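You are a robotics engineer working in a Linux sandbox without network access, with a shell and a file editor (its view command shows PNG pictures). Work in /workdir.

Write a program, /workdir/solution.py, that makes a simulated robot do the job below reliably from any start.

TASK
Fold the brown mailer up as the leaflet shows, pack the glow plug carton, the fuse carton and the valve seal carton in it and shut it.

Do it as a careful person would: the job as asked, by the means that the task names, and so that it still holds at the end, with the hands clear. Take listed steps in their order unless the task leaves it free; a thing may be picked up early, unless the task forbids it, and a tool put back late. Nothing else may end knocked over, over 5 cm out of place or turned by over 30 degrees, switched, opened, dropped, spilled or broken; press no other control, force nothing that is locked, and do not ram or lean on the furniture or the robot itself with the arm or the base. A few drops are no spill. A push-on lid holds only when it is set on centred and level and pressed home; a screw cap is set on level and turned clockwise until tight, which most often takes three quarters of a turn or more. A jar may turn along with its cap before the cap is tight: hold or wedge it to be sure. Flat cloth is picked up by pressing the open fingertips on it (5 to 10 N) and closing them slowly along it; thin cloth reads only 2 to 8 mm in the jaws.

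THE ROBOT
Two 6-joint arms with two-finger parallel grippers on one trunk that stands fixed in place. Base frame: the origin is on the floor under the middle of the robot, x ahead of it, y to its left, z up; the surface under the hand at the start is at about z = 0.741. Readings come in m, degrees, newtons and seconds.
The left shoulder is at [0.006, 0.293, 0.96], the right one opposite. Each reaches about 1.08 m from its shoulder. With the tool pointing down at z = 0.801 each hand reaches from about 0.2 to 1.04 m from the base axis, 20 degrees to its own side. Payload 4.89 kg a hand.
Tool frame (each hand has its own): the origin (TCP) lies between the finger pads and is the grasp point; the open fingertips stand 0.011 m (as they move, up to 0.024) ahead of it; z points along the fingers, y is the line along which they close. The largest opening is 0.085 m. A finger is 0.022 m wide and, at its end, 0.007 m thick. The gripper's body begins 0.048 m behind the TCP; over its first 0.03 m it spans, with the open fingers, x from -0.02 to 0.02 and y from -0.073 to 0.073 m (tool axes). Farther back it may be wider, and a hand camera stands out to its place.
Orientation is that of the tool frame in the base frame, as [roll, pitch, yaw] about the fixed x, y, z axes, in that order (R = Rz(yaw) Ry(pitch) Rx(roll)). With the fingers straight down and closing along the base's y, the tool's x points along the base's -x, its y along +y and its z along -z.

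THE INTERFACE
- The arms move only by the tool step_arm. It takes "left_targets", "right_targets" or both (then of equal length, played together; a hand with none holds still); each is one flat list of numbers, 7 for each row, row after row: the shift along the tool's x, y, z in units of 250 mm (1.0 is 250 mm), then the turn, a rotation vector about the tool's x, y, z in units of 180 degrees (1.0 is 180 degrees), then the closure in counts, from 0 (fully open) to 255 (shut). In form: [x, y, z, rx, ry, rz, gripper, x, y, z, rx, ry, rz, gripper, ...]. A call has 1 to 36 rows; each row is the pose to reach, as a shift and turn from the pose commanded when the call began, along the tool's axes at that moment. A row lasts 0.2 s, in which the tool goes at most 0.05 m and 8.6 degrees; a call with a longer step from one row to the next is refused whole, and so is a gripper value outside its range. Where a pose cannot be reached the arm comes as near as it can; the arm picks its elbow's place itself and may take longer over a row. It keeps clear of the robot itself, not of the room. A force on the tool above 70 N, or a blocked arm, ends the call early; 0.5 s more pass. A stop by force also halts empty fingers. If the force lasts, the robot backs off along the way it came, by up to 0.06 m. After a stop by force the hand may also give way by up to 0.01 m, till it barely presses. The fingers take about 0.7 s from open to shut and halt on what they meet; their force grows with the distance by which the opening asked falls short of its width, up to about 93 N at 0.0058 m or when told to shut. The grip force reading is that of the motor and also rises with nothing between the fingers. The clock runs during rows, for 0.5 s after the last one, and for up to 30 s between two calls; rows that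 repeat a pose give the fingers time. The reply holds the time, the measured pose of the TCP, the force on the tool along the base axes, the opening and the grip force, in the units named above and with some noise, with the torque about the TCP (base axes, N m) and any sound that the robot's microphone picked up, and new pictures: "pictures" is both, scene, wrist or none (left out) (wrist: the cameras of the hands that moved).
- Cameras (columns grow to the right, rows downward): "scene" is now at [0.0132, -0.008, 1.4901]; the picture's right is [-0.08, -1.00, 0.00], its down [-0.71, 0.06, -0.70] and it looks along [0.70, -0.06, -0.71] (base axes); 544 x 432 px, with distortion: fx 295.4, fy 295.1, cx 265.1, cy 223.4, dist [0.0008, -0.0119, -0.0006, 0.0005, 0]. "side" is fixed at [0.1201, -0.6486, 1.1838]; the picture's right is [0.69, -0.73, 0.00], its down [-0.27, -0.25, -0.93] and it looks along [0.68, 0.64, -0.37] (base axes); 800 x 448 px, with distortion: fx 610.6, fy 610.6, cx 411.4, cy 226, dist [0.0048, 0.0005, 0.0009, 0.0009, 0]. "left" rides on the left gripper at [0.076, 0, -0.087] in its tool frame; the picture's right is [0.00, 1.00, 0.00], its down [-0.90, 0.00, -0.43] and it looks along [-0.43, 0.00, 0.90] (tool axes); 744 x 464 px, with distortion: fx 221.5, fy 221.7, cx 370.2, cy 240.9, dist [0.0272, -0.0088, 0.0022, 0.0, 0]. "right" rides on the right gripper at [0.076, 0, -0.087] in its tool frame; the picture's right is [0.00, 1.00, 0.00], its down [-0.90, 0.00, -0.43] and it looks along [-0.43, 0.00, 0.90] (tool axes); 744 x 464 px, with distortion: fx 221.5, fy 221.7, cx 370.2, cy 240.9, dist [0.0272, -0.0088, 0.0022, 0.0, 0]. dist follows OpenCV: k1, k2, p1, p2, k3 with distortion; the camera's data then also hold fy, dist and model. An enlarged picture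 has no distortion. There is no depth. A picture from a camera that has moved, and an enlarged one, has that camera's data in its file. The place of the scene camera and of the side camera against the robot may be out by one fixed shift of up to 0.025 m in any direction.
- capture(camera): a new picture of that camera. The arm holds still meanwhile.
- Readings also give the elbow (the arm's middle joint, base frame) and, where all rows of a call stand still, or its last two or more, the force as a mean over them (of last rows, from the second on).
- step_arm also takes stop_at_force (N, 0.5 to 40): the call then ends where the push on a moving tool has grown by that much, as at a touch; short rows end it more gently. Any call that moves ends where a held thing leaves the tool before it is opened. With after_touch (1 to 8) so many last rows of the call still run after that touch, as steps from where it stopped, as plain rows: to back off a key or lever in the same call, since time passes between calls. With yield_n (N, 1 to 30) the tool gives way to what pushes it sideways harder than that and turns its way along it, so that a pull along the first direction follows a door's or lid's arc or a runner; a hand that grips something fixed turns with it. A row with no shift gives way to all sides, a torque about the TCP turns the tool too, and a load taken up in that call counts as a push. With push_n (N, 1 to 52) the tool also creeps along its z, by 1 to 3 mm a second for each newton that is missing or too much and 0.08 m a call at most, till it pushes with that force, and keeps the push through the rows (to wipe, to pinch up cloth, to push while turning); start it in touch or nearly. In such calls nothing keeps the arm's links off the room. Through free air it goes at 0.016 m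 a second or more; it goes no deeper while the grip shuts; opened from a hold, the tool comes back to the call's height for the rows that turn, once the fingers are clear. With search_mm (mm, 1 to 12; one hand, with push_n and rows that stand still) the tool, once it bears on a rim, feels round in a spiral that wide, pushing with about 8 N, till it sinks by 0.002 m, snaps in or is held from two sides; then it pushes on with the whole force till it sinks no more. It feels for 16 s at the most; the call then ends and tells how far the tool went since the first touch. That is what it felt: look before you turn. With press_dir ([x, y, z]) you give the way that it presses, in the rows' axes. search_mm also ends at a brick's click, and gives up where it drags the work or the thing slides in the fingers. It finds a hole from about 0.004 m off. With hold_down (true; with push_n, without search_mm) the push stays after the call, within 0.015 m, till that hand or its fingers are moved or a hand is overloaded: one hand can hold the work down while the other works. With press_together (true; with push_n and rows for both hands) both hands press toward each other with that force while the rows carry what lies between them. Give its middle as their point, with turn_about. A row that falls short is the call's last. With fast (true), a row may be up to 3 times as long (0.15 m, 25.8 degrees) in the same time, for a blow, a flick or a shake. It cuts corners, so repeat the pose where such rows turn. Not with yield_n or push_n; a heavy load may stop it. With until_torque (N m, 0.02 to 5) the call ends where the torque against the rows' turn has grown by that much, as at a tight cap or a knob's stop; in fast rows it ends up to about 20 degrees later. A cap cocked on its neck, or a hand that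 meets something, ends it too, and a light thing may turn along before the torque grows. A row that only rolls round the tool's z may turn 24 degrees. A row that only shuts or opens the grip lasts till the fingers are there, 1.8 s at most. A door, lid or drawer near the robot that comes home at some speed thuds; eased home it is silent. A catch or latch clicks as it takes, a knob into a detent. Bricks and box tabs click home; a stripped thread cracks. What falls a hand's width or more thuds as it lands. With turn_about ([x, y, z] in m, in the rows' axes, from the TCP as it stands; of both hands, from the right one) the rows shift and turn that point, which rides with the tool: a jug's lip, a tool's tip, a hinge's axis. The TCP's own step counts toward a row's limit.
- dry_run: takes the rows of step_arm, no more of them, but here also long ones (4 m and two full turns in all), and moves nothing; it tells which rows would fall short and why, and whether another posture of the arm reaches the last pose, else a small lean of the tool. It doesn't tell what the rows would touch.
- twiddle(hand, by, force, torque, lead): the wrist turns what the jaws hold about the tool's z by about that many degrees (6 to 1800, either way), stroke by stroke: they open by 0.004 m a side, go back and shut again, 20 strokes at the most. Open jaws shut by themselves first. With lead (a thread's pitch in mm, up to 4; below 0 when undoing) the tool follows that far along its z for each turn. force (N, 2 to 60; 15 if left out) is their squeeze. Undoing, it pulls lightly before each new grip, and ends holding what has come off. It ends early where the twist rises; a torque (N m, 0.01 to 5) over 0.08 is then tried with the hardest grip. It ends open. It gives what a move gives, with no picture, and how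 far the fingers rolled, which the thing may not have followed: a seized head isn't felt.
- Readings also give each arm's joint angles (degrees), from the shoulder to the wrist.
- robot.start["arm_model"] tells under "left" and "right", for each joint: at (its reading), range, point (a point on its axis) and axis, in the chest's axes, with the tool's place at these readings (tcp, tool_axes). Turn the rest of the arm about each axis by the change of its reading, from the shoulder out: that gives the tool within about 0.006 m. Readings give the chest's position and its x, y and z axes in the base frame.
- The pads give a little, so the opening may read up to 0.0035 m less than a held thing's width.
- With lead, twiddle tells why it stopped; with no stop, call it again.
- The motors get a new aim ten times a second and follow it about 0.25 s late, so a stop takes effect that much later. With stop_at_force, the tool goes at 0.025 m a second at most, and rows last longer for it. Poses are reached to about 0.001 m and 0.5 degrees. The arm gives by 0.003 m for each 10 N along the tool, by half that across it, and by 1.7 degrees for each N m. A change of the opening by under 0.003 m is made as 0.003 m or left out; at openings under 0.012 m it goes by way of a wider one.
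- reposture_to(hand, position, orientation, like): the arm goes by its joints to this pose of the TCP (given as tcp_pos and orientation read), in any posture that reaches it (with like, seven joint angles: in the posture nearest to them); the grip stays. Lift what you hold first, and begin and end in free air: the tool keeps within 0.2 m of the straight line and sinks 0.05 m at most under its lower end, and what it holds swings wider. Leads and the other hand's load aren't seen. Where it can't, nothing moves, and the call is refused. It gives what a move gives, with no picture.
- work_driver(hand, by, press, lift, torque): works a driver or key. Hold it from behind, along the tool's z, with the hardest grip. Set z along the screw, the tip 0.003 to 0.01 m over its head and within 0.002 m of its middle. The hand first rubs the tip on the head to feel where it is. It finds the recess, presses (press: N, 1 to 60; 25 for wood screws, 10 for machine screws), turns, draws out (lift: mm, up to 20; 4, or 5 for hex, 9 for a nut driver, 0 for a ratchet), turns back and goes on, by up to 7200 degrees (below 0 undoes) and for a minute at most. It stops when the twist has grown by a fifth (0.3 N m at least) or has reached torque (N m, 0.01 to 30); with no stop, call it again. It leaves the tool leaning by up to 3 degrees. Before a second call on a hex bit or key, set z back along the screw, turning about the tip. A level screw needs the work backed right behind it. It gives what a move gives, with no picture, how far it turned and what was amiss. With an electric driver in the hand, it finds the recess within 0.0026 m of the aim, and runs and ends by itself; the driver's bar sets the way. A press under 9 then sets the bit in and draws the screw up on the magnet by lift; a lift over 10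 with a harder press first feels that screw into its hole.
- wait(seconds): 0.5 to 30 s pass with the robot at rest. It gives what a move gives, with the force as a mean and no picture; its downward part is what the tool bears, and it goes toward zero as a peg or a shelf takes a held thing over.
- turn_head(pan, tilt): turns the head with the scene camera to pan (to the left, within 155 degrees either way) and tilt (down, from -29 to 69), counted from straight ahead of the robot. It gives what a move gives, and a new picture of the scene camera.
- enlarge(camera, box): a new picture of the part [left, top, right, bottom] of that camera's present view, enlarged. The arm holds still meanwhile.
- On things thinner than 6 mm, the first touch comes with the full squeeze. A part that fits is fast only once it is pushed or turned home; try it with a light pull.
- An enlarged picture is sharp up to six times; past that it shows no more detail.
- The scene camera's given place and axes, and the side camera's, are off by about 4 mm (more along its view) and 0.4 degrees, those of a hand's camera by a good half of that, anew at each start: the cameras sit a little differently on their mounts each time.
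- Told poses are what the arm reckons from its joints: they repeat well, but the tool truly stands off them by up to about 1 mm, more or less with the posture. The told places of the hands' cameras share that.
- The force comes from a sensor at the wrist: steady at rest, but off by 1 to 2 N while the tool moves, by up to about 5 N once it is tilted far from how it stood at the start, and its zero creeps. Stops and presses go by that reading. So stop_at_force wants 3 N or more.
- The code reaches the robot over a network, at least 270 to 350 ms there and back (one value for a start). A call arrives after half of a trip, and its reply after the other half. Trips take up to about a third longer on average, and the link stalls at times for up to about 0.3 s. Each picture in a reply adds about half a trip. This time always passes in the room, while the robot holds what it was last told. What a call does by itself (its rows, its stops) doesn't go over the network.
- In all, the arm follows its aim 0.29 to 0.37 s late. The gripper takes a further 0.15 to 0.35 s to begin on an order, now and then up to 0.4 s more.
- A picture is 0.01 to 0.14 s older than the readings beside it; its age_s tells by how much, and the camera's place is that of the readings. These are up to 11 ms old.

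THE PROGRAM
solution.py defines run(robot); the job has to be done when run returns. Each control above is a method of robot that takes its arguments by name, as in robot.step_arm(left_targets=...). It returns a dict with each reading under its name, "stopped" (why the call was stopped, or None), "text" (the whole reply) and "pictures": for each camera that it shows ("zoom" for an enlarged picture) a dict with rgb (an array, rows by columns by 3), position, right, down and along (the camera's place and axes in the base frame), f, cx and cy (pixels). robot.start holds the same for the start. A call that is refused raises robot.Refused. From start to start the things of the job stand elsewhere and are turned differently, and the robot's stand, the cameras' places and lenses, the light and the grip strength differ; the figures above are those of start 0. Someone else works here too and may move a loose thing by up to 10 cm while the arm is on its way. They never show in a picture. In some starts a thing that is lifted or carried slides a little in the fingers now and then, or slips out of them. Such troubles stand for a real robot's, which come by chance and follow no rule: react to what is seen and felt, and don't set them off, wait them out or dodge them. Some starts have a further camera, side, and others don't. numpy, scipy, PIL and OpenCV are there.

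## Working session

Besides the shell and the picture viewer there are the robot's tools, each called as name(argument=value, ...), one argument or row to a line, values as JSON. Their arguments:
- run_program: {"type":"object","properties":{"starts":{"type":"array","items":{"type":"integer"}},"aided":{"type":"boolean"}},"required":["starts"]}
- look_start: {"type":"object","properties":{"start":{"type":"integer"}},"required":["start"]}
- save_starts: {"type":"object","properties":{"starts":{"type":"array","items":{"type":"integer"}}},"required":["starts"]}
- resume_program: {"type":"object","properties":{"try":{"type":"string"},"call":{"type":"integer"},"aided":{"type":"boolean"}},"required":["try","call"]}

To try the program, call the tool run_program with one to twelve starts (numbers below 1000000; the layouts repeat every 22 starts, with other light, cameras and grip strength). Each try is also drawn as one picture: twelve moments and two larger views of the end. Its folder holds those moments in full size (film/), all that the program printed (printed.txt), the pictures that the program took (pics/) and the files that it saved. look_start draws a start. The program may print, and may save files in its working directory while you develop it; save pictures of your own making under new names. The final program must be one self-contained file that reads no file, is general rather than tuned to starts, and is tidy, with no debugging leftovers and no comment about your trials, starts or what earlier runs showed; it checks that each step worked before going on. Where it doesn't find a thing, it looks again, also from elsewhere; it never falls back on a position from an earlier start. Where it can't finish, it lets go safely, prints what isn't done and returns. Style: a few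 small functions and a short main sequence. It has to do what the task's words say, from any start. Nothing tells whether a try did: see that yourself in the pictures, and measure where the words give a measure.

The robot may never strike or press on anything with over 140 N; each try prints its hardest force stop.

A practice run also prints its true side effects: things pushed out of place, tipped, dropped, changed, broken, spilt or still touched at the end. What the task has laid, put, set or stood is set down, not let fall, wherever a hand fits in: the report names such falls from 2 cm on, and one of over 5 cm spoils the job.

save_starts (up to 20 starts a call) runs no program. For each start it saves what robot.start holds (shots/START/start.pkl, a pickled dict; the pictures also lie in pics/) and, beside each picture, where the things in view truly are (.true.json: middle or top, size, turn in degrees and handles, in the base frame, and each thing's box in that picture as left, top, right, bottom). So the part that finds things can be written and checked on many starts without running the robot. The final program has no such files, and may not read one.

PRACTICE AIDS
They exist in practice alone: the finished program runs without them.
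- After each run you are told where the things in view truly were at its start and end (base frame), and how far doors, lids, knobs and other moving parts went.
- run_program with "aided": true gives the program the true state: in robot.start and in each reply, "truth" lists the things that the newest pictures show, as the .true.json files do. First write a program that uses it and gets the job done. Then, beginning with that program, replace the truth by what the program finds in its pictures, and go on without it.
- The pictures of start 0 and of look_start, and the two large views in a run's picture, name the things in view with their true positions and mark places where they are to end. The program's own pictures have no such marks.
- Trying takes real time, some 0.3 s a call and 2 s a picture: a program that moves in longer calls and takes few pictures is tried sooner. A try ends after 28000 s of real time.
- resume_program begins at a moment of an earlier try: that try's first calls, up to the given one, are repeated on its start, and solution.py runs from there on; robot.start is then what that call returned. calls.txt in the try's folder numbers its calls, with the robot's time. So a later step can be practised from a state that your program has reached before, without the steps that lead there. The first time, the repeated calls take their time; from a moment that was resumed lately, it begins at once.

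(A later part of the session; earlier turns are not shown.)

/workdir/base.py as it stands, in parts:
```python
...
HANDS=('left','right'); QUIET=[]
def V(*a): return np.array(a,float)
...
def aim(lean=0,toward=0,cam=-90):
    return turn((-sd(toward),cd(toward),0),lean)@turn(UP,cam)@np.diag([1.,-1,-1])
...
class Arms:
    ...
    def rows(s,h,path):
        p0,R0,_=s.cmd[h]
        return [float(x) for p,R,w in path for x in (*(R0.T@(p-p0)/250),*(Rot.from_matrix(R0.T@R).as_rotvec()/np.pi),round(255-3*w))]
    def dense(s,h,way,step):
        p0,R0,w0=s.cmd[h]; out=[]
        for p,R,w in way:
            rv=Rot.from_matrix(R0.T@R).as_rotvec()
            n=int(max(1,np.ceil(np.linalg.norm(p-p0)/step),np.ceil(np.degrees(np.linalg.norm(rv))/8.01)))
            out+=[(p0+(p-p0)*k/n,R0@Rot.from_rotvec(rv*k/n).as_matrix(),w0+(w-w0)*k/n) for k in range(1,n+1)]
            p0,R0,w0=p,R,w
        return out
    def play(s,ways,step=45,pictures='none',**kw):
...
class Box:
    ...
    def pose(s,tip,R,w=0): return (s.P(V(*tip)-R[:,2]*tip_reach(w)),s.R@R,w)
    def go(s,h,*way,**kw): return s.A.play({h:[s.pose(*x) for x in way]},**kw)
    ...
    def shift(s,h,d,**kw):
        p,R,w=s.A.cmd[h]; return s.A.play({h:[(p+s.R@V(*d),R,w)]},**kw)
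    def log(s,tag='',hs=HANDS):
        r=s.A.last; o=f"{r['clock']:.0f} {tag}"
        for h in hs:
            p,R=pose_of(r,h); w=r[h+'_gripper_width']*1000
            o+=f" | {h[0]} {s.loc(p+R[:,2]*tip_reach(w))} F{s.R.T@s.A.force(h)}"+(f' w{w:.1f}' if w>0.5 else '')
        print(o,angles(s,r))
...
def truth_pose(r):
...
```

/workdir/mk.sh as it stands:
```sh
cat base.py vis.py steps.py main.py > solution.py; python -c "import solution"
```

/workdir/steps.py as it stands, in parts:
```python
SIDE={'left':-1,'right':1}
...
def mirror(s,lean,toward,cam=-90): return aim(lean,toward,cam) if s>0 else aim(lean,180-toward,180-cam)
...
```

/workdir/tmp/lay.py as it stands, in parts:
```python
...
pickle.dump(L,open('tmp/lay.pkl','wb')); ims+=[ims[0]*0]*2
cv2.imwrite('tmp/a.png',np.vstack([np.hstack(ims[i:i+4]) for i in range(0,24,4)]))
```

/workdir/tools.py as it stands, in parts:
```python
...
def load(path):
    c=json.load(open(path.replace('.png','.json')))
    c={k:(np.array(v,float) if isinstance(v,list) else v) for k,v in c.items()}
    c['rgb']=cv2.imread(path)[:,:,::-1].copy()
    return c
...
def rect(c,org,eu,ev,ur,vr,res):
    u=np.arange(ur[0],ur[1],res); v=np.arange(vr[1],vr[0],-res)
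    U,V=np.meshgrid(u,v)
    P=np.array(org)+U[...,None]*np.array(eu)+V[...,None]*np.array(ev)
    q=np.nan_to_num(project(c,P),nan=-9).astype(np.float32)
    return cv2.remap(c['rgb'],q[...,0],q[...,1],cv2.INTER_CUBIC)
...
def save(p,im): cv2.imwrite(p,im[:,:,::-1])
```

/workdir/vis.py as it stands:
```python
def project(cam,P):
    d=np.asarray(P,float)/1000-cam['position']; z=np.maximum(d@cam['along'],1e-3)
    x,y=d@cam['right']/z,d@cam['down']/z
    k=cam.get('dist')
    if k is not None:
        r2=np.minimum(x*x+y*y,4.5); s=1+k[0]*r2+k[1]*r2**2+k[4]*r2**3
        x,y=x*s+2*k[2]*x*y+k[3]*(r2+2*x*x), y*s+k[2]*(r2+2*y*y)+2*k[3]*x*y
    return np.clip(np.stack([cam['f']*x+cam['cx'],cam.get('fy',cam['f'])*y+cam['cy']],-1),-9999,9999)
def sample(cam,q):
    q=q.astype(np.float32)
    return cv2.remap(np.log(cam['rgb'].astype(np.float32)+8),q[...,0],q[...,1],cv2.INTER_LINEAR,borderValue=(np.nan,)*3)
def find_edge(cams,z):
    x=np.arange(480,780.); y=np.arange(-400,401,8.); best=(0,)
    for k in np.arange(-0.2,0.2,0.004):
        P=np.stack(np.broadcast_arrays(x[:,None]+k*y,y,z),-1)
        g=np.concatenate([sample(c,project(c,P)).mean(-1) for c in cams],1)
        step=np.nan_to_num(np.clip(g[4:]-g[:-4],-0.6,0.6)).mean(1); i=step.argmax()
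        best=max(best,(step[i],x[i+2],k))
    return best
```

View /workdir/tmp/b.png

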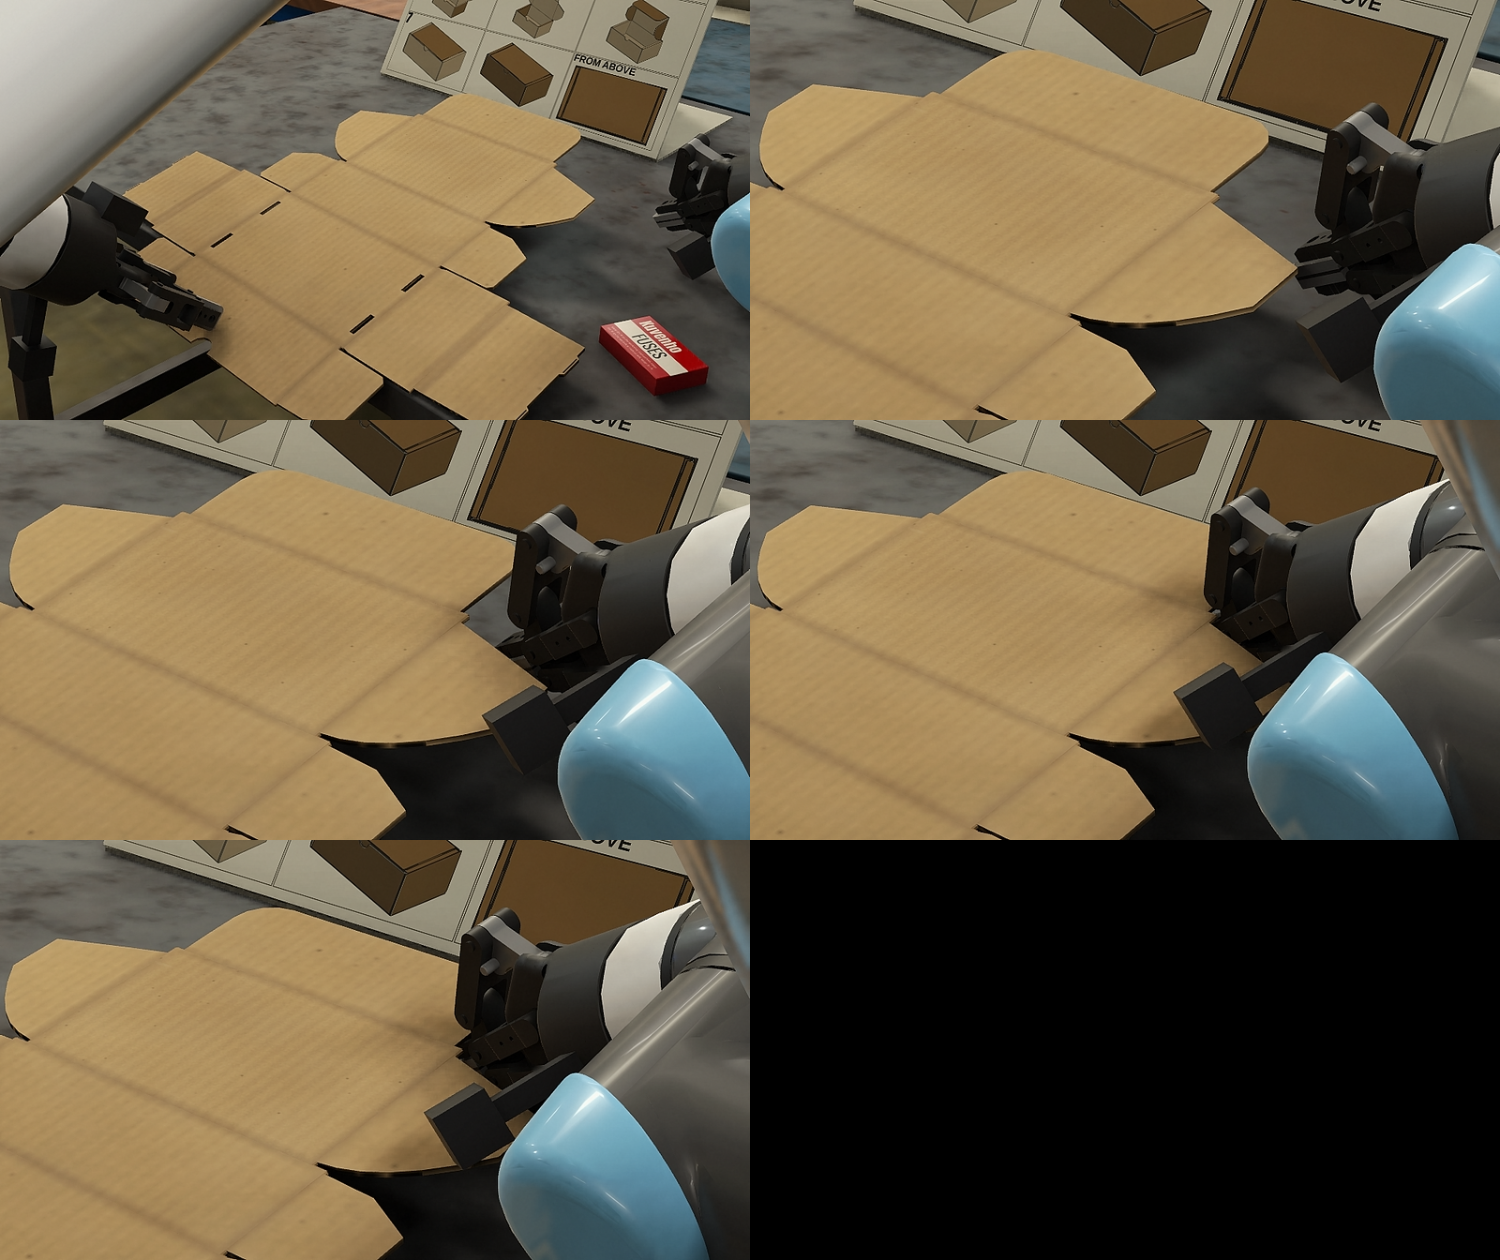

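```bash
cd /workdir && cat > main.py <<'E'
def run(robot):
    A=Arms(robot)
    for h in HANDS:
      s=SIDE[h]
      for y in (-130,0,130):
        B=Box(A,(570,y,740),-90); o=''
        for lean,tow in ((55,-50),(55,-40),(55,-30),(48,-50),(48,-40),(42,-50)):
            R=mirror(s,lean,tow,-70)
            r=robot.dry_run(**{h+'_targets':A.rows(h,[B.pose((s*200,-75,200),R),B.pose((s*175,-75,-40),R)])})
            m=re.findall(r'short by ([\d.]+)',r['text']); o+=f' {lean},{tow}:'+(m[-1] if m else 'ok')
        print(h,y,o)
    print(r['text'][:400],list(r))
    h='right'; B=Box(A,(540,-130,740),-90); R=mirror(1,60,-60,-70)
    B.go(h,((200,-75,200),aim()),((200,0,150),R)); want=B.pose((175,-90,60),R)
    for k in range(2):
        path=A.dense(h,[want],40); r=robot.step_arm(right_targets=A.rows(h,path)); print(r['text'][:330]); A.cmd[h]=want; A.last=r; B.log(hs=[h])
        want=B.pose((200,0,150),R)
E
sh mk.sh
```

```text
(no output)
```

run_program(
  starts=[20],
  aided=true,
)

```text
start 20: the program ran to its end; ended at 21 s after 39 calls; force stops 0; side effects: none; picture: runs/031_start20/film.png
truly, at the start (base frame, m): brown mailer middle [0.74, -0.03, 0.737], turned -93.0 degrees; glow plug carton middle [0.949, 0.365, 0.745], turned -24.0 degrees; brown mailer inside top [0.744, -0.03, 0.739], turned -93.0 degrees; fuse carton middle [0.952, -0.38, 0.743], turned -20.0 degrees; valve seal carton middle [1.042, -0.184, 0.745], turned 166.0 degrees; brown mailer left inner wall middle [0.752, 0.178, 0.737], turned to 0.0 degrees (shut 90.0, open 0.0); brown mailer left front ear middle [0.658, 0.095, 0.737], turned to -0.0 degrees (shut 90.0, open 0.0); brown mailer left wall top middle [0.75, 0.141, 0.737], turned to 0.0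 degrees (shut 90.0, open 0.0); brown mailer left outer wall middle [0.748, 0.103, 0.737], turned to -0.0 degrees (shut 90.0, open 0.0); brown mailer right front ear middle [0.644, -0.145, 0.737], turned to -0.0 degrees (shut 90.0, open 0.0); brown mailer right inner wall middle [0.729, -0.237, 0.737], turned to 0.0 degrees (shut 90.0, open 0.0); brown mailer right wall top middle [0.731, -0.2, 0.737], turned to 0.0 degrees (shut 90.0, open 0.0); brown mailer front wall middle [0.65, -0.025, 0.737], turned to -0.0 degrees (shut 90.0, open 0.0); brown mailer left back ear middle [0.837, 0.085, 0.737], turned to 0.0 degrees (shut 90.0, open 0.0); brown mailer right outer wall middle [0.733, -0.162, 0.737], turned to -0.0 degrees (shut 90.0, open 0.0); brown mailer right back ear middle [0.823, -0.154, 0.737], turned to 0.0 degrees (shut 90.0, open 0.0)
truly, at the end (base frame, m): brown mailer middle [0.74, -0.03, 0.737], turned -93.0 degrees; glow plug carton middle [0.949, 0.365, 0.745], turned -24.0 degrees; brown mailer inside top [0.744, -0.03, 0.739], turned -93.0 degrees; fuse carton middle [0.952, -0.38, 0.743], turned -20.0 degrees; valve seal carton middle [1.042, -0.184, 0.745], turned 166.0 degrees; brown mailer right inner wall middle [0.729, -0.237, 0.737], turned to 0.0 degrees (shut 90.0, open 0.0); brown mailer left inner wall middle [0.752, 0.178, 0.737], turned to 0.0 degrees (shut 90.0, open 0.0); brown mailer left front ear middle [0.658, 0.095, 0.737], turned to -0.0 degrees (shut 90.0, open 0.0); brown mailer left wall top middle [0.75, 0.141, 0.737], turned to 0.0 degrees (shut 90.0, open 0.0); brown mailer right wall top middle [0.731, -0.2, 0.737], turned to 0.0 degrees (shut 90.0, open 0.0); brown mailer right front ear middle [0.644, -0.145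, 0.737], turned to -0.0 degrees (shut 90.0, open 0.0); brown mailer left outer wall middle [0.748, 0.103, 0.737], turned to -0.0 degrees (shut 90.0, open 0.0); brown mailer right outer wall middle [0.733, -0.162, 0.737], turned to -0.0 degrees (shut 90.0, open 0.0); brown mailer right back ear middle [0.823, -0.154, 0.737], turned to 0.0 degrees (shut 90.0, open 0.0); brown mailer front wall middle [0.65, -0.025, 0.737], turned to -0.0 degrees (shut 90.0, open 0.0); brown mailer left back ear middle [0.837, 0.085, 0.737], turned to 0.0 degrees (shut 90.0, open 0.0)
truly, parts that move: brown mailer left inner wall turns from 90 (shut) to 0 (open) degrees: 0 at the start, 0 to 0 on the way, 0 at the end; brown mailer left front ear turns from 90 (shut) to 0 (open) degrees: -0 at the start, -0 to -0 on the way, -0 at the end; brown mailer left wall top turns from 90 (shut) to 0 (open) degrees: 0 at the start, 0 to 0 on the way, 0 at the end; brown mailer left outer wall turns from 90 (shut) to 0 (open) degrees: -0 at the start, -0 to -0 on the way, -0 at the end; brown mailer right front ear turns from 90 (shut) to 0 (open) degrees: -0 at the start, -0 to -0 on the way, -0 at the end; brown mailer right inner wall turns from 90 (shut) to 0 (open) degrees: 0 at the start, 0 to 0 on the way, 0 at the end; brown mailer right wall top turns from 90 (shut) to 0 (open) degrees: 0 at the start, 0 to 0 on the way, 0 at the end; brown mailer front wall turns from 90 (shut) to 0 (open) degrees: -0 at the start, -0 to -0 on the way, -0 at the end
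left -130  55,-50:ok 55,-40:ok 55,-30:ok 48,-50:ok 48,-40:ok 42,-50:ok
left 0  55,-50:ok 55,-40:ok 55,-30:ok 48,-50:ok 48,-40:ok 42,-50:ok
left 130  55,-50:0.187 55,-40:0.015 55,-30:ok 48,-50:0.033 48,-40:ok 42,-50:ok
right -130  55,-50:0.187 55,-40:0.013 55,-30:ok 48,-50:0.032 48,-40:ok 42,-50:ok
right 0  55,-50:ok 55,-40:ok 55,-30:ok 48,-50:ok 48,-40:ok 42,-50:ok
right 130  55,-50:ok 55,-40:ok 55,-30:ok 48,-50:ok 48,-40:ok 42,-50:ok
every row is in reach ['stopped', 'text', 'every row is in reach', 'truth', 'pictures']
clock: 18.8
left_tcp_pos: [0.594, 0.2805, 0.9725]
left_orientation: [-180.0, 0.0, 179.9]
left_ft_force: [0.3, -0.2, -0.2]
left_ft_torque: [0.04, 0.06, 0.0]
left_gripper_width: 0.0851
left_grasp_force: 0.1
left_joint angles: [0.6, 10.7, 0.0, 103.9, 114.6, 90.0, 0.5]
left_elbow: [0.1393, 0.4118, 1.3779]
right_tcp_pos: [0.5032, -0.
19  | r [194.3 -18.8 130.7] F[ 0.3 -1.5  0.4] 
clock: 20.7
left_tcp_pos: [0.594, 0.2806, 0.9725]
left_orientation: [-180.0, 0.0, 179.9]
left_ft_force: [0.0, -0.1, -0.2]
left_ft_torque: [0.03, 0.04, 0.01]
left_gripper_width: 0.0851
left_grasp_force: 0.0
left_joint angles: [0.6, 10.7, 0.0, 103.9, 114.6, 90.0, 0.6]
left_elbow: [0.1393, 0.4118, 1.3779]
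right_tcp_pos: [0.5937, -0
21  | r [219.5  71.7 221.5] F[-0.1 -3.1  0. ]
```

```bash
cd /workdir && cat tmp/lay.py | head -40; cat > tmp/top.py <<'E'
import sys; sys.path.insert(0,'/workdir')
from tools import *
ims=[]
for S in range(22):
    st=pickle.load(open(f'shots/{S}/start.pkl','rb')); c=st['pictures']['scene']
    im=rect(c,(0,0,0.742),(0,-1,0),(1,0,0),(-0.8,0.85),(0.5,1.25),0.0042).copy()
    cv2.line(im,(190,0),(190,200),(0,255,255),1); cv2.putText(im,str(S),(3,18),0,0.6,(255,255,0),2); ims.append(im)
ims+=[ims[0]*0]*2
save('tmp/a.png',np.vstack([np.hstack(ims[i:i+4]) for i in range(0,24,4)]))
E
python3 tmp/top.py
```

```text
import sys,pickle,json,glob; sys.path.insert(0,'/workdir')
exec(open('base.py').read()); exec(open('vis.py').read())
import model
L={}
ims=[]
for s in range(22):
    d=pickle.load(open(f'shots/{s}/start.pkl','rb')); T={}
    for f in glob.glob(f'shots/{s}/pics/*.true.json'):
        for t in json.load(open(f))['things']: T[t['name']]=t
    m=T['brown mailer']; z=m['foot_top_z'][0]*1000
    _,x0,k=max(find_edge([d['pictures'][h]],z) for h in HANDS)
    C={n[:4]:(V(*t['centre'])*1000,t['yaw'],V(*t['size'])*1000) for n,t in T.items() if 'carton' in n}
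    L[s]=dict(o=V(*m['centre'][:2],z/1000)*1000,yaw=m['yaw'],x0=x0,k=k,C=C)
    print(s,int(x0),round(k,2),L[s]['o'][:2],m['yaw'],'cam',d['pictures']['scene']['position'].round(2).tolist(),[(n,*c[0][:2].astype(int).tolist(),int(np.hypot(c[0][0]-60,abs(c[0][1])-420))) for n,c in C.items()],[n for n in T if 'mailer' not in n and 'carton' not in n])
    im=np.full((230,420,3),255,np.uint8); px=lambda P:np.c_[180-P[:,1]/3,(1150-P[:,0])/3].astype(np.int32)
    cv2.polylines(im,[px(np.array([(x0+k*y,y) for y in(-700,540)]))],0,(0,0,0))
    for p in model.PAN.values(): cv2.fillPoly(im,[px(np.array(p[3])@turn(UP,m['yaw'])[:2,:2].T+L[s]['o'][:2])],(120,190,230))
    for p in model.PAN.values(): cv2.polylines(im,[px(np.array(p[3])@turn(UP,-90-np.degrees(k))[:2,:2].T+(x0+62,0))],1,(160,160,160))
    for n,(c,y,sz) in C.items(): cv2.fillPoly(im,[px(np.array(model.rect(-.5,.5,-.5,.5))*sz[:2]@turn(UP,y)[:2,:2].T+c[:2])],dict(g=(0,200,200),f=(0,0,220),v=(0,150,0))[n[0]])
    for y in(420,-420): cv2.circle(im,tuple(px(np.array([(60,y)]))[0].tolist()),300,(255,150,150))
    cv2.putText(im,str(s),(5,20),0,0.7,(0,0,0),2); ims.append(im)
pickle.dump(L,open('tmp/lay.pkl','wb')); ims+=[ims[0]*0]*2
cv2.imwrite('tmp/a.png',np.vstack([np.hstack(ims[i:i+4]) for i in range(0,24,4)]))
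```

View /workdir/tmp/a.png

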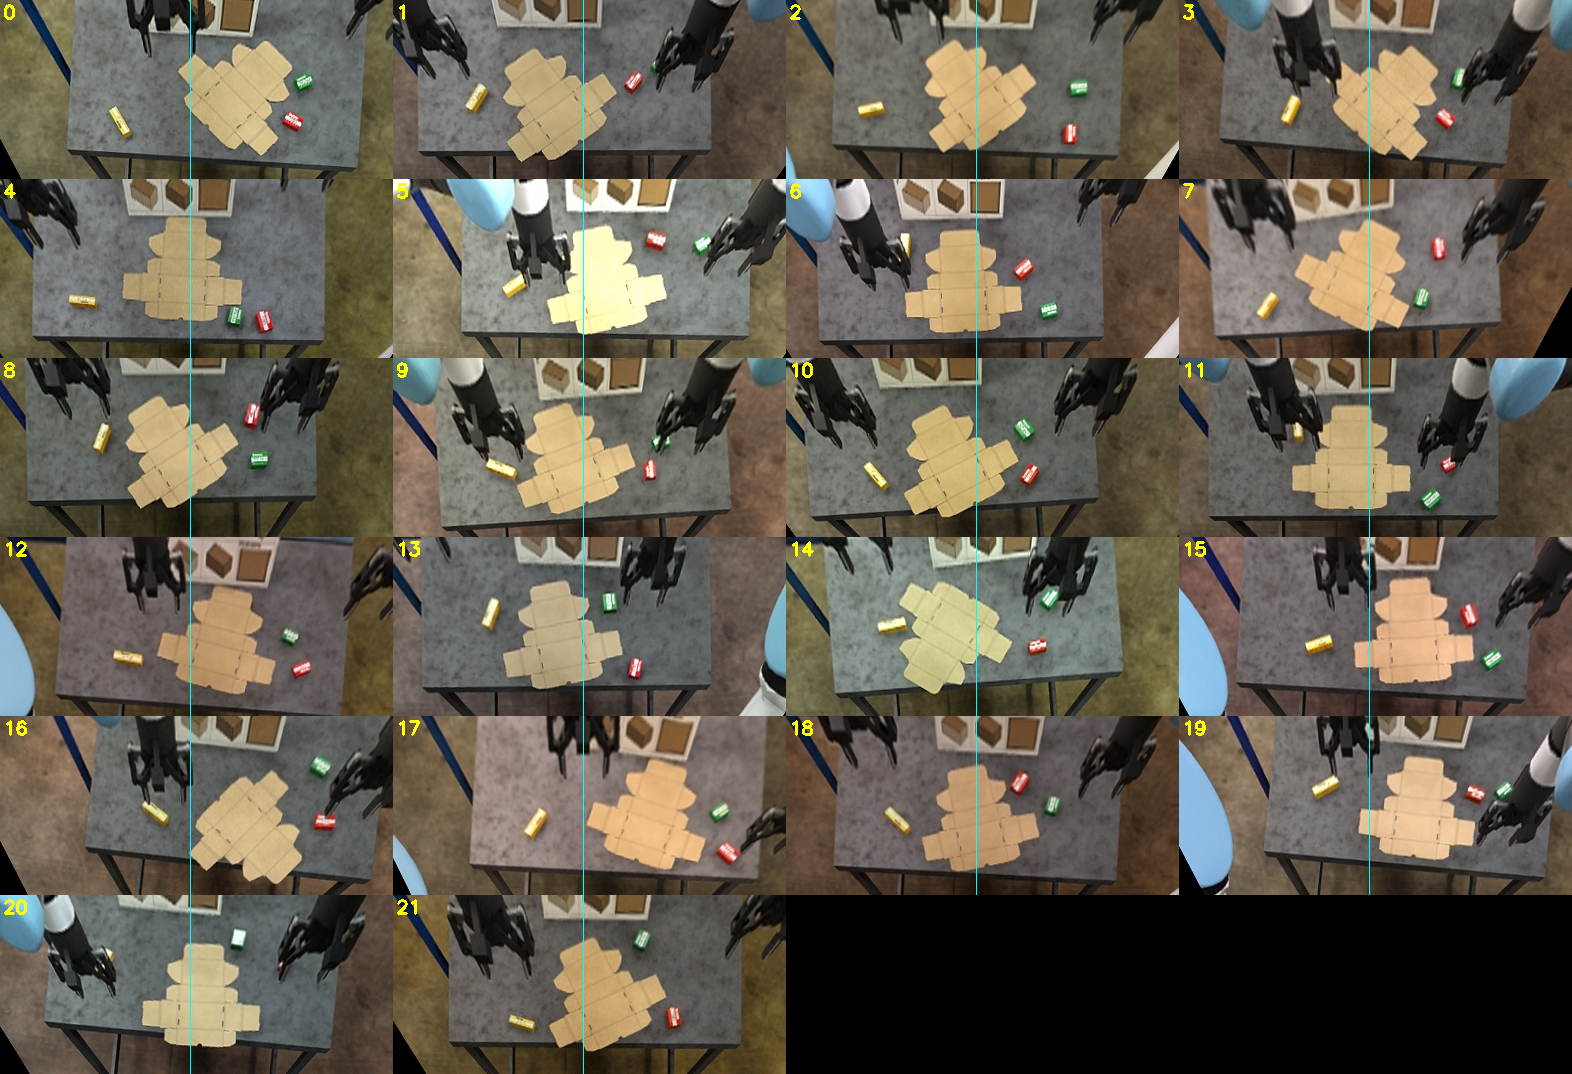

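```bash
cd /workdir && cut -c1-190 runs/022_start11/printed.txt; echo; cut -c1-190 runs/023_start11/printed.txt | head -24; echo; cut -c1-150 runs/026_start11/printed.txt; echo; sed -E 's/ (bw|fw|[lr](be|fe|iw|ow|wt))=-?[0-9]+//g' runs/025_start11/printed.txt | cut -c1-150 | head -24
```

```text
247 on ears | l [-100.5    0.9   70.7] F[-0.5 -0.1  6.3] w85.6 
264 drawn | l [-96.4   1.1  63.5] F[-1.5  0.3  5.8] w46.0 M[0. 0. 2.] 0 t0 bw=84 fw=83 lbe=86 lfe=86 rbe=80 tf=1
271 upright | r [148.8  15.4 127.3] F[-0.1  2.  -1.6] w62.0 M[0. 0. 2.] 0 t0 bw=83 lbe=86 lfe=86 rbe=88 riw=4 rlw=1 row=84 rwt=4
276 over | r [81.7 16.  78.5] F[-1.5  2.9  0.6] w62.4 M[0. 0. 2.] 0 t0 lbe=86 lfe=86 rbe=90 rfe=90 riw=13 rlw=1 row=90 rwt=77
280 in60 | r [81.6 15.7 29.2] F[-1.6  1.9  1.2] w38.8 M[0. 0. 2.] 0 t0 bw=84 lbe=86 lfe=86 rbe=90 rfe=90 riw=60 rlw=1 row=90 rwt=89
283 in85 | r [92.  15.6 27. ] F[-4.1  2.2  1.3] w18.4 M[1. 0. 2.] 0 t0 bw=85 lbe=83 lfe=84 rbe=89 rfe=89 riw=91 rlw=1 row=89 rwt=79
286 pinch | r [94.6 15.7 27.6] F[-1.8  2.1  1.9] w12.4 M[1. 0. 2.] 0 t0 bw=86 lbe=82 lfe=82 rbe=90 rfe=90 riw=106 rlw=1 row=90 rwt=70
298 drawn | l [-93.9   1.3  58.8] F[-1.4  0.2  8.1] w20.0 | r [95.6 15.7 26. ] F[-1.3  1.7 -2.3] w10.0 M[1. 0. 2.] 0 t0 bw=88 lbe=84 lfe=84 rbe=90 rfe=90 riw=105 rlw=1 row=90 rwt=74
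302 drawn | l [-93.3   1.5  52.7] F[-0.3 -1.4 16.5] w22.4 | r [95.6 15.7 26.4] F[-1.3  1.9 -1.9] w10.0 M[1. 0. 2.] 0 t0 lbe=85 lfe=85 rbe=90 rfe=90 riw=105 rlw=1 row=90 rwt=74
305 press | r [95.4 15.4 19.9] F[-0.6  2.3  1.3] w10.0 M[1. 0. 2.] 0 t0 lbe=85 lfe=85 rbe=90 rfe=90 riw=104 rlw=1 row=90 rwt=76
307 press | r [95.5 15.6 14.8] F[-0.4  2.7  4.7] w10.0 M[1. 0. 2.] 0 t0 lbe=85 lfe=85 rbe=90 rfe=90 riw=100 rlw=1 row=90 rwt=79
   ! ['heard: click, click']
308 press | r [95.6 15.4 14. ] F[ 0.8  1.9 11.4] w10.0 M[1. 0. 2.] 0 t0 bw=91 lbe=85 lfe=85 rbe=90 rfe=90 riw=100 row=90 rwt=80
310 press | r [95.5 15.5 13.2] F[ 1.6  0.8 19. ] w10.0 M[1. 0. 2.] 0 t0 bw=91 lbe=85 lfe=85 rbe=90 rfe=90 riw=95 row=90 rwt=86
312 press | r [95.4 15.3 12.9] F[ 3.   0.3 26.2] w10.0 M[1. 0. 2.] 0 t0 bw=91 lbe=85 lfe=85 rbe=90 rfe=90 riw=93 row=90 rwt=88
316 open | r [82.4 15.8 18.2] F[10.   0.7  6.5] w60.0 M[-3.  2.  2.] 0 t0 bw=91 fw=91 lbe=87 lfe=89 rbe=90 rfe=90 riw=92 row=90 rwt=87
319 rolled | r [ 80.8  15.4 134.2] F[-0.3  1.8 -2.4] w60.4 M[-3.  2.  2.] 0 t0 bw=91 fw=91 l=-7 lbe=87 lfe=89 riw=92 rlw=1 rwt=87
327  M[-4.  5.  2.] -2 t0 lbe=80 lfe=81 rfe=90 riw=92 rlw=1 row=90 rwt=87

336 gripped | r [95.9 -0.  32.4] F[-0.7  1.6 -0.9] w9.6 
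338  M[ 1. -1.  2.] 0 t0 bw=90 fw=90 l=-1 lfe=80 rbe=90 rfe=90 riw=94 rlw=1 row=90 rwt=87 tf=1
   ! ["left hand out of reach, approached as far as the arm can: row 12 (row 12: the arm would meet the robot's body; short by 0.038 m and 0.0 degrees)"]
350 low M[-1.  1.  4.] 0 t1 lbe=89 lfe=89 low=87 rbe=90 rfe=90 riw=93 rlw=1 row=90 rwt=87
360  M[-0. -1.  2.] 0 t0 bw=88 fw=89 l=-1 lfe=83 rbe=90 rfe=90 riw=94 rlw=1 row=90 rwt=87 tf=1
367 upright | l [-148.9   14.4  126.3] F[-1.6  1.8  3.6] w61.6 M[0. 1. 2.] 0 t0 bw=88 fw=89 liw=4 lwt=4 rbe=90 rfe=90 riw=94 rlw=1 row=90 rwt=87
372 over | l [-81.4  15.   77.5] F[-0.7  1.6  5.4] w62.0 M[0. 1. 2.] 0 t0 lbe=90 lfe=90 liw=12 low=90 lwt=79 rbe=90 rfe=90 riw=94 row=90 rwt=87
377 in60 | l [-81.2  14.7  28.3] F[-0.1  1.5  6. ] w38.4 M[0. 1. 2.] 0 t0 lbe=90 lfe=90 liw=49 low=90 lwt=100 rbe=90 rfe=90 riw=94 rlw=1 row=90 rwt=87
380 in85 | l [-91.5  14.9  27. ] F[4.5 1.4 5.9] w21.2 M[-2.  1.  2.] 0 t0 lbe=89 lfe=89 liw=81 low=89 lwt=85 rbe=90 rfe=90 riw=94 rlw=1 row=90 rwt=87
382 pinch | l [-92.6  14.7  27.3] F[3.7 1.1 6.7] w18.4 M[-2.  1.  2.] 0 t0 lbe=89 lfe=89 liw=92 low=89 lwt=78 rbe=90 rfe=90 riw=94 rlw=1 row=90 rwt=87
384 press | l [-92.8  14.7  26.8] F[ 2.6 -0.9 20.9] w17.6 M[-2.  1.  2.] 0 t0 lbe=89 lfe=90 liw=93 low=89 lwt=77 rbe=90 rfe=90 riw=94 rlw=1 row=90 rwt=87
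386 press | l [-93.   14.8  26.8] F[ 1.6 -2.4 33.4] w17.2 M[-2.  1.  2.] 0 t0 lbe=90 lfe=90 liw=94 low=89 lwt=77 rbe=90 rfe=90 riw=94 rlw=1 row=90 rwt=87
388 press | l [-93.2  14.8  26.8] F[-0.9 -4.4 41.4] w17.2 M[-2.  1.  2.] 0 t0 lbe=90 lfe=90 liw=95 low=89 lwt=76 rbe=90 rfe=90 riw=94 rlw=1 row=90 rwt=87
   ! ['heard: click, click']
391 press | l [-95.   14.6  13.7] F[ -2.9 -11.2  37.9] w9.2 M[0. 1. 2.] 0 t0 lbe=90 lfe=90 liw=91 low=90 lwt=89 rbe=90 rfe=90 riw=94 rlw=1 row=90 rwt=87
394 press | l [-94.7  15.4  13.2] F[-2.8 -0.8 34.6] w9.6 M[0. 1. 2.] -1 t0 lbe=90 lfe=90 liw=90 low=90 lwt=90 rbe=90 rfe=90 riw=94 rlw=1 row=90 rwt=87
397 open | l [-82.4  14.4  17.6] F[-11.4  -1.3  13.1] w60.4 M[3. 2. 2.] -1 t0 lbe=90 lfe=90 liw=89 low=90 lwt=90 rbe=90 rfe=90 riw=94 rlw=1 row=90 rwt=87
400 rolled | l [-79.5  15.3 133.5] F[-0.5  1.3  3.2] w60.4 M[0. 1. 2.] 0 t0 fw=89 l=-1 liw=89 lwt=90 rbe=90 rfe=90 riw=94 rlw=1 row=90 rwt=87
407  M[0. 1. 2.] 0 t0 lbe=90 lfe=90 liw=89 low=90 lwt=90 rfe=90 riw=94 rlw=1 row=90 rwt=86
grip 44.0 0.044 10.7
421 over | r [-27.   -9.5  40.1] F[-0.5  0.9 -0.4] w44.0 M[0. 0. 2.] 1 t0 bw=89 fw=89 l=-1 lbe=90 lfe=90 liw=89 low=90 lwt=90 riw=94 rwt=86
426 down | r [-27.   -9.    7.6] F[-0.8  0.7  0.5] w44.0 
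grip 54.0 0.054 10.3
453 over | r [ 26.9 -10.5  40.7] F[-0.4  0.3 -0.6] w54.0 M[-8.  1.  2.] -0 t0 bw=89 fw=89 l=-1 liw=89 lwt=90 rbe=90 rfe=90 riw=94 rlw=1 row=90 rwt=86

615 90 | l [  4.2  50.3 187.5] F[ 0.6 -0.7  2.3] w70.8 M[0. 0. 2.] 1 t0 l=2 llw=84 rlw=83 tf=80
618 114 | l [  3.4  38.2 164.2] F[ 1.2 -2.3  1.9] w40.0 M[0. 0. 2.] 1 t0 l=2 llw=84 rlw=83 tf=107
622 l30 | l [  3.4  -1.8 141.9] F[-0.2  3.8  7.7] w40.8 | r [95.8 12.  72.5] F[-1.4 -1.1 19.5] M[0. 0. 2.] 1 t0 l=27 llw=86 rlw=87 tf=114
624 l45 | l [  3.7 -17.5 121.7] F[ 0.  -0.7  6.3] w39.6 | r [95.8 12.  72.5] F[-1.6 -0.7 19.3] M[0. 0. 2.] 1 t0 l=43 llw=88 rlw=89 tf=115
627 l60 | l [  3.7 -26.8  99.5] F[-0.7 -1.4  7.2] w39.6 | r [95.8 12.  72.5] F[-1.7 -1.1 19.2] M[0. 0. 2.] 1 t0 l=58 llw=88 rlw=89 tf=117
629 in | l [  3.6 -32.9  96. ] F[-0.3  5.   4.3] w40.0 M[0. 0. 2.] 1 t0 l=63 llw=89 rlw=89 tf=106
631 80 | l [  3.8 -49.2  83.7] F[-0.3  1.7  2.2] w56.8 M[0. 0. 2.] 1 t0 l=77 llw=89 rlw=89 tf=100
633 90 | l [  3.5 -50.9  73.5] F[-0.2 -1.2  2.4] w56.4 M[0. 0. 2.] 1 t0 l=88 llw=89 rlw=89 tf=92
635 94 | l [  3.4 -50.3  66.3] F[-0.1 -0.8  3.9] w56.4 M[0. 0. 2.] 1 t0 l=91 llw=89 rlw=89 tf=88
639 off | l [  5.1 -50.4 144.8] F[ 0.3 -0.1  0.3] w56.4 M[0. 0. 2.] 1 t0 l=91 rlw=89 tf=88
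644  M[5. 1. 2.] -0 t0 llw=89 rlw=89
644  M[0. 0. 2.] 0 t0 llw=89 rlw=89

498 gripped | r [ 94.8 -25.   36.3] F[0.4 1.3 1.4] w9.6 
501  M[ 1. -0.  2.] 0 t0 l=1 rlw=1 tf=1
509 flap | l [-48.7  56.3 202.8] F[-0.5  0.4 -0.4] w2.7 M[-1.  0.  2.] 0 t0 l=1 rlw=1
514 tuck | l [-47.9  92.5 171.8] F[ 1.5  1.6 12. ] w3.2 M[-1.  1.  2.] 0 t0 l=-22 rlw=1 tf=108
517 back | l [-49.9   9.9 186.6] F[-0.9 12.3 13.2] w2.7 M[-2. -3.  3.] 1 t1 l=8 rlw=1 tf=64
521 free | l [-49.1 -42.6 216.9] F[-0.9  2.7  6. ] w40.0 M[-1. -1.  2.] 0 t0 l=2 rlw=1 tf=57
526  M[-1.  0.  2.] 0 t0 l=2 rlw=1 tf=57
536 wing50 | l [-119.2   66.9  108.4] F[ 0.1  1.2 -0.8] w62.4 M[-0. -2.  3.] 1 t1 llw=34 rlw=1
539 wing100 | l [-90.   49.4 108.4] F[-0.8  0.6 -0.6] w55.5 M[-0. -1.  3.] 0 t1 llw=94
543 wing165 | l [-53.4  51.2 108.7] F[-0.9 -1.   0.5] w14.4 M[1. 1. 2.] 0 t0 llw=163
548 freed | l [-166.    32.4  158.7] F[ 1.9 -1.3 -0.7] w60.4 M[0. 0. 2.] 0 t0 l=-1 llw=84 rlw=1
554  M[0. 0. 2.] 0 t0 l=-1 llw=84 rlw=1 tf=56
563 gripped | l [-95.2 -24.7  37.3] F[-0.  -0.3  3.9] w9.6 
572 wing50 | r [118.8  67.7 107.6] F[-2.1  2.1 -2.4] w63.3 M[ 1. 10.  2.] -1 t0 llw=83 rlw=45
575 wing100 | r [ 89.4  49.1 108. ] F[-1.7  1.2 -1.8] w56.0 M[ 0. 11.  2.] -1 t0 llw=83 rlw=96
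581 wing165 | r [ 55.9  53.6 109.3] F[ 3.5  3.7 -0.6] w14.9 M[-6.  8.  2.] -1 t0 l=4 llw=85 rlw=160
585 freed | r [165.5  33.3 157.4] F[-3.8  0.  -1.8] w60.0 M[-4.  9.  2.] -1 t0 l=2 llw=84 rlw=74
596 rim | r [91.9 20.9 72.6] F[-1.9 -4.1 19.9] M[-4.  9.  2.] 0 t0 llw=84 rlw=83
613 90 | l [  1.1  46.1 188.1] F[ 0.3 -0.9  1.7] w70.8 M[-4. 10.  2.] 0 t0 l=2 llw=84 rlw=83 tf=81
617 114 | l [  0.5  35.2 164.3] F[ 1.5 -1.3  2.4] w40.0 M[-4. 10.  2.] 0 t0 l=8 llw=84 rlw=83 tf=100
620 l30 | l [ -0.3  -7.1 141.5] F[-0.3  0.9  4.2] w40.0 | r [91.6 21.1 72.4] F[-2.2 -1.3 19.2] M[-4.  9.  2.] 0 t0 l=34 llw=87 rlw=88 tf=96
622 l45 | l [ -0.1 -21.8 122.3] F[-0.7 -1.1  6.6] w40.8 | r [91.7 21.1 72.4] F[-1.9 -1.4 19.3] M[-4.  9.  2.] 0 t0 l=48 llw=88 rlw=89 tf=95
625 l60 | l [  0.1 -31.3 100.1] F[-0.4 -2.   8.2] w40.8 | r [91.8 21.1 72.4] F[-2.  -1.  18.9] M[-4.  9.  2.] 0 t0 l=63 llw=89 rlw=89 tf=92
627 in | l [  0.1 -37.4  96.5] F[-0.5  0.5  4.9] w40.4 M[-4.  9.  2.] 0 t0 l=67 llw=89 rlw=89 tf=77
```

```bash
cd /workdir && cat > main.py <<'E'
def run(robot):
    A=Arms(robot); B=Box(A,*truth_pose(robot.start)); T={t['name']:t for t in robot.start['truth']}
    for n,h,ds in (('fuse carton','right',(0,1,2,3)),('valve seal carton','right',(1.5,2.5,3.5,4.5)),('glow plug carton','left',(1,2,3,4,5,6,8))):
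        c=T[n]; L,W,H=V(*c['size'])*1000
        C=Box(A,(*V(*c['centre'])[:2]*1000,B.o[2]),(c['yaw']+90)%180-180); R=aim(15,-90)
        C.go(h,((0,0,160),R,85),((0,0,40),R,W+25)); C.go(h,((0,0,8),R,W+25),((0,0,6),R,W+6),step=10); o=f'{n} {W}'
        for d in ds:
            p,Q,_=A.cmd[h]; A.play({h:[(p,Q,W+6)]}); r=A.play({h:[(p,Q,W-d)]}); r2=robot.wait(seconds=1.5)
            o+=f" | {d}: w{r[h+'_gripper_width']*1000:.1f} F{r[h+'_grasp_force']} then w{r2[h+'_gripper_width']*1000:.1f} F{r2[h+'_grasp_force']}"
        print(o); A.play({h:[(p,Q,W+20)]}); C.shift(h,(0,0,100))
E
sh mk.sh
```

```text
(no output)
```

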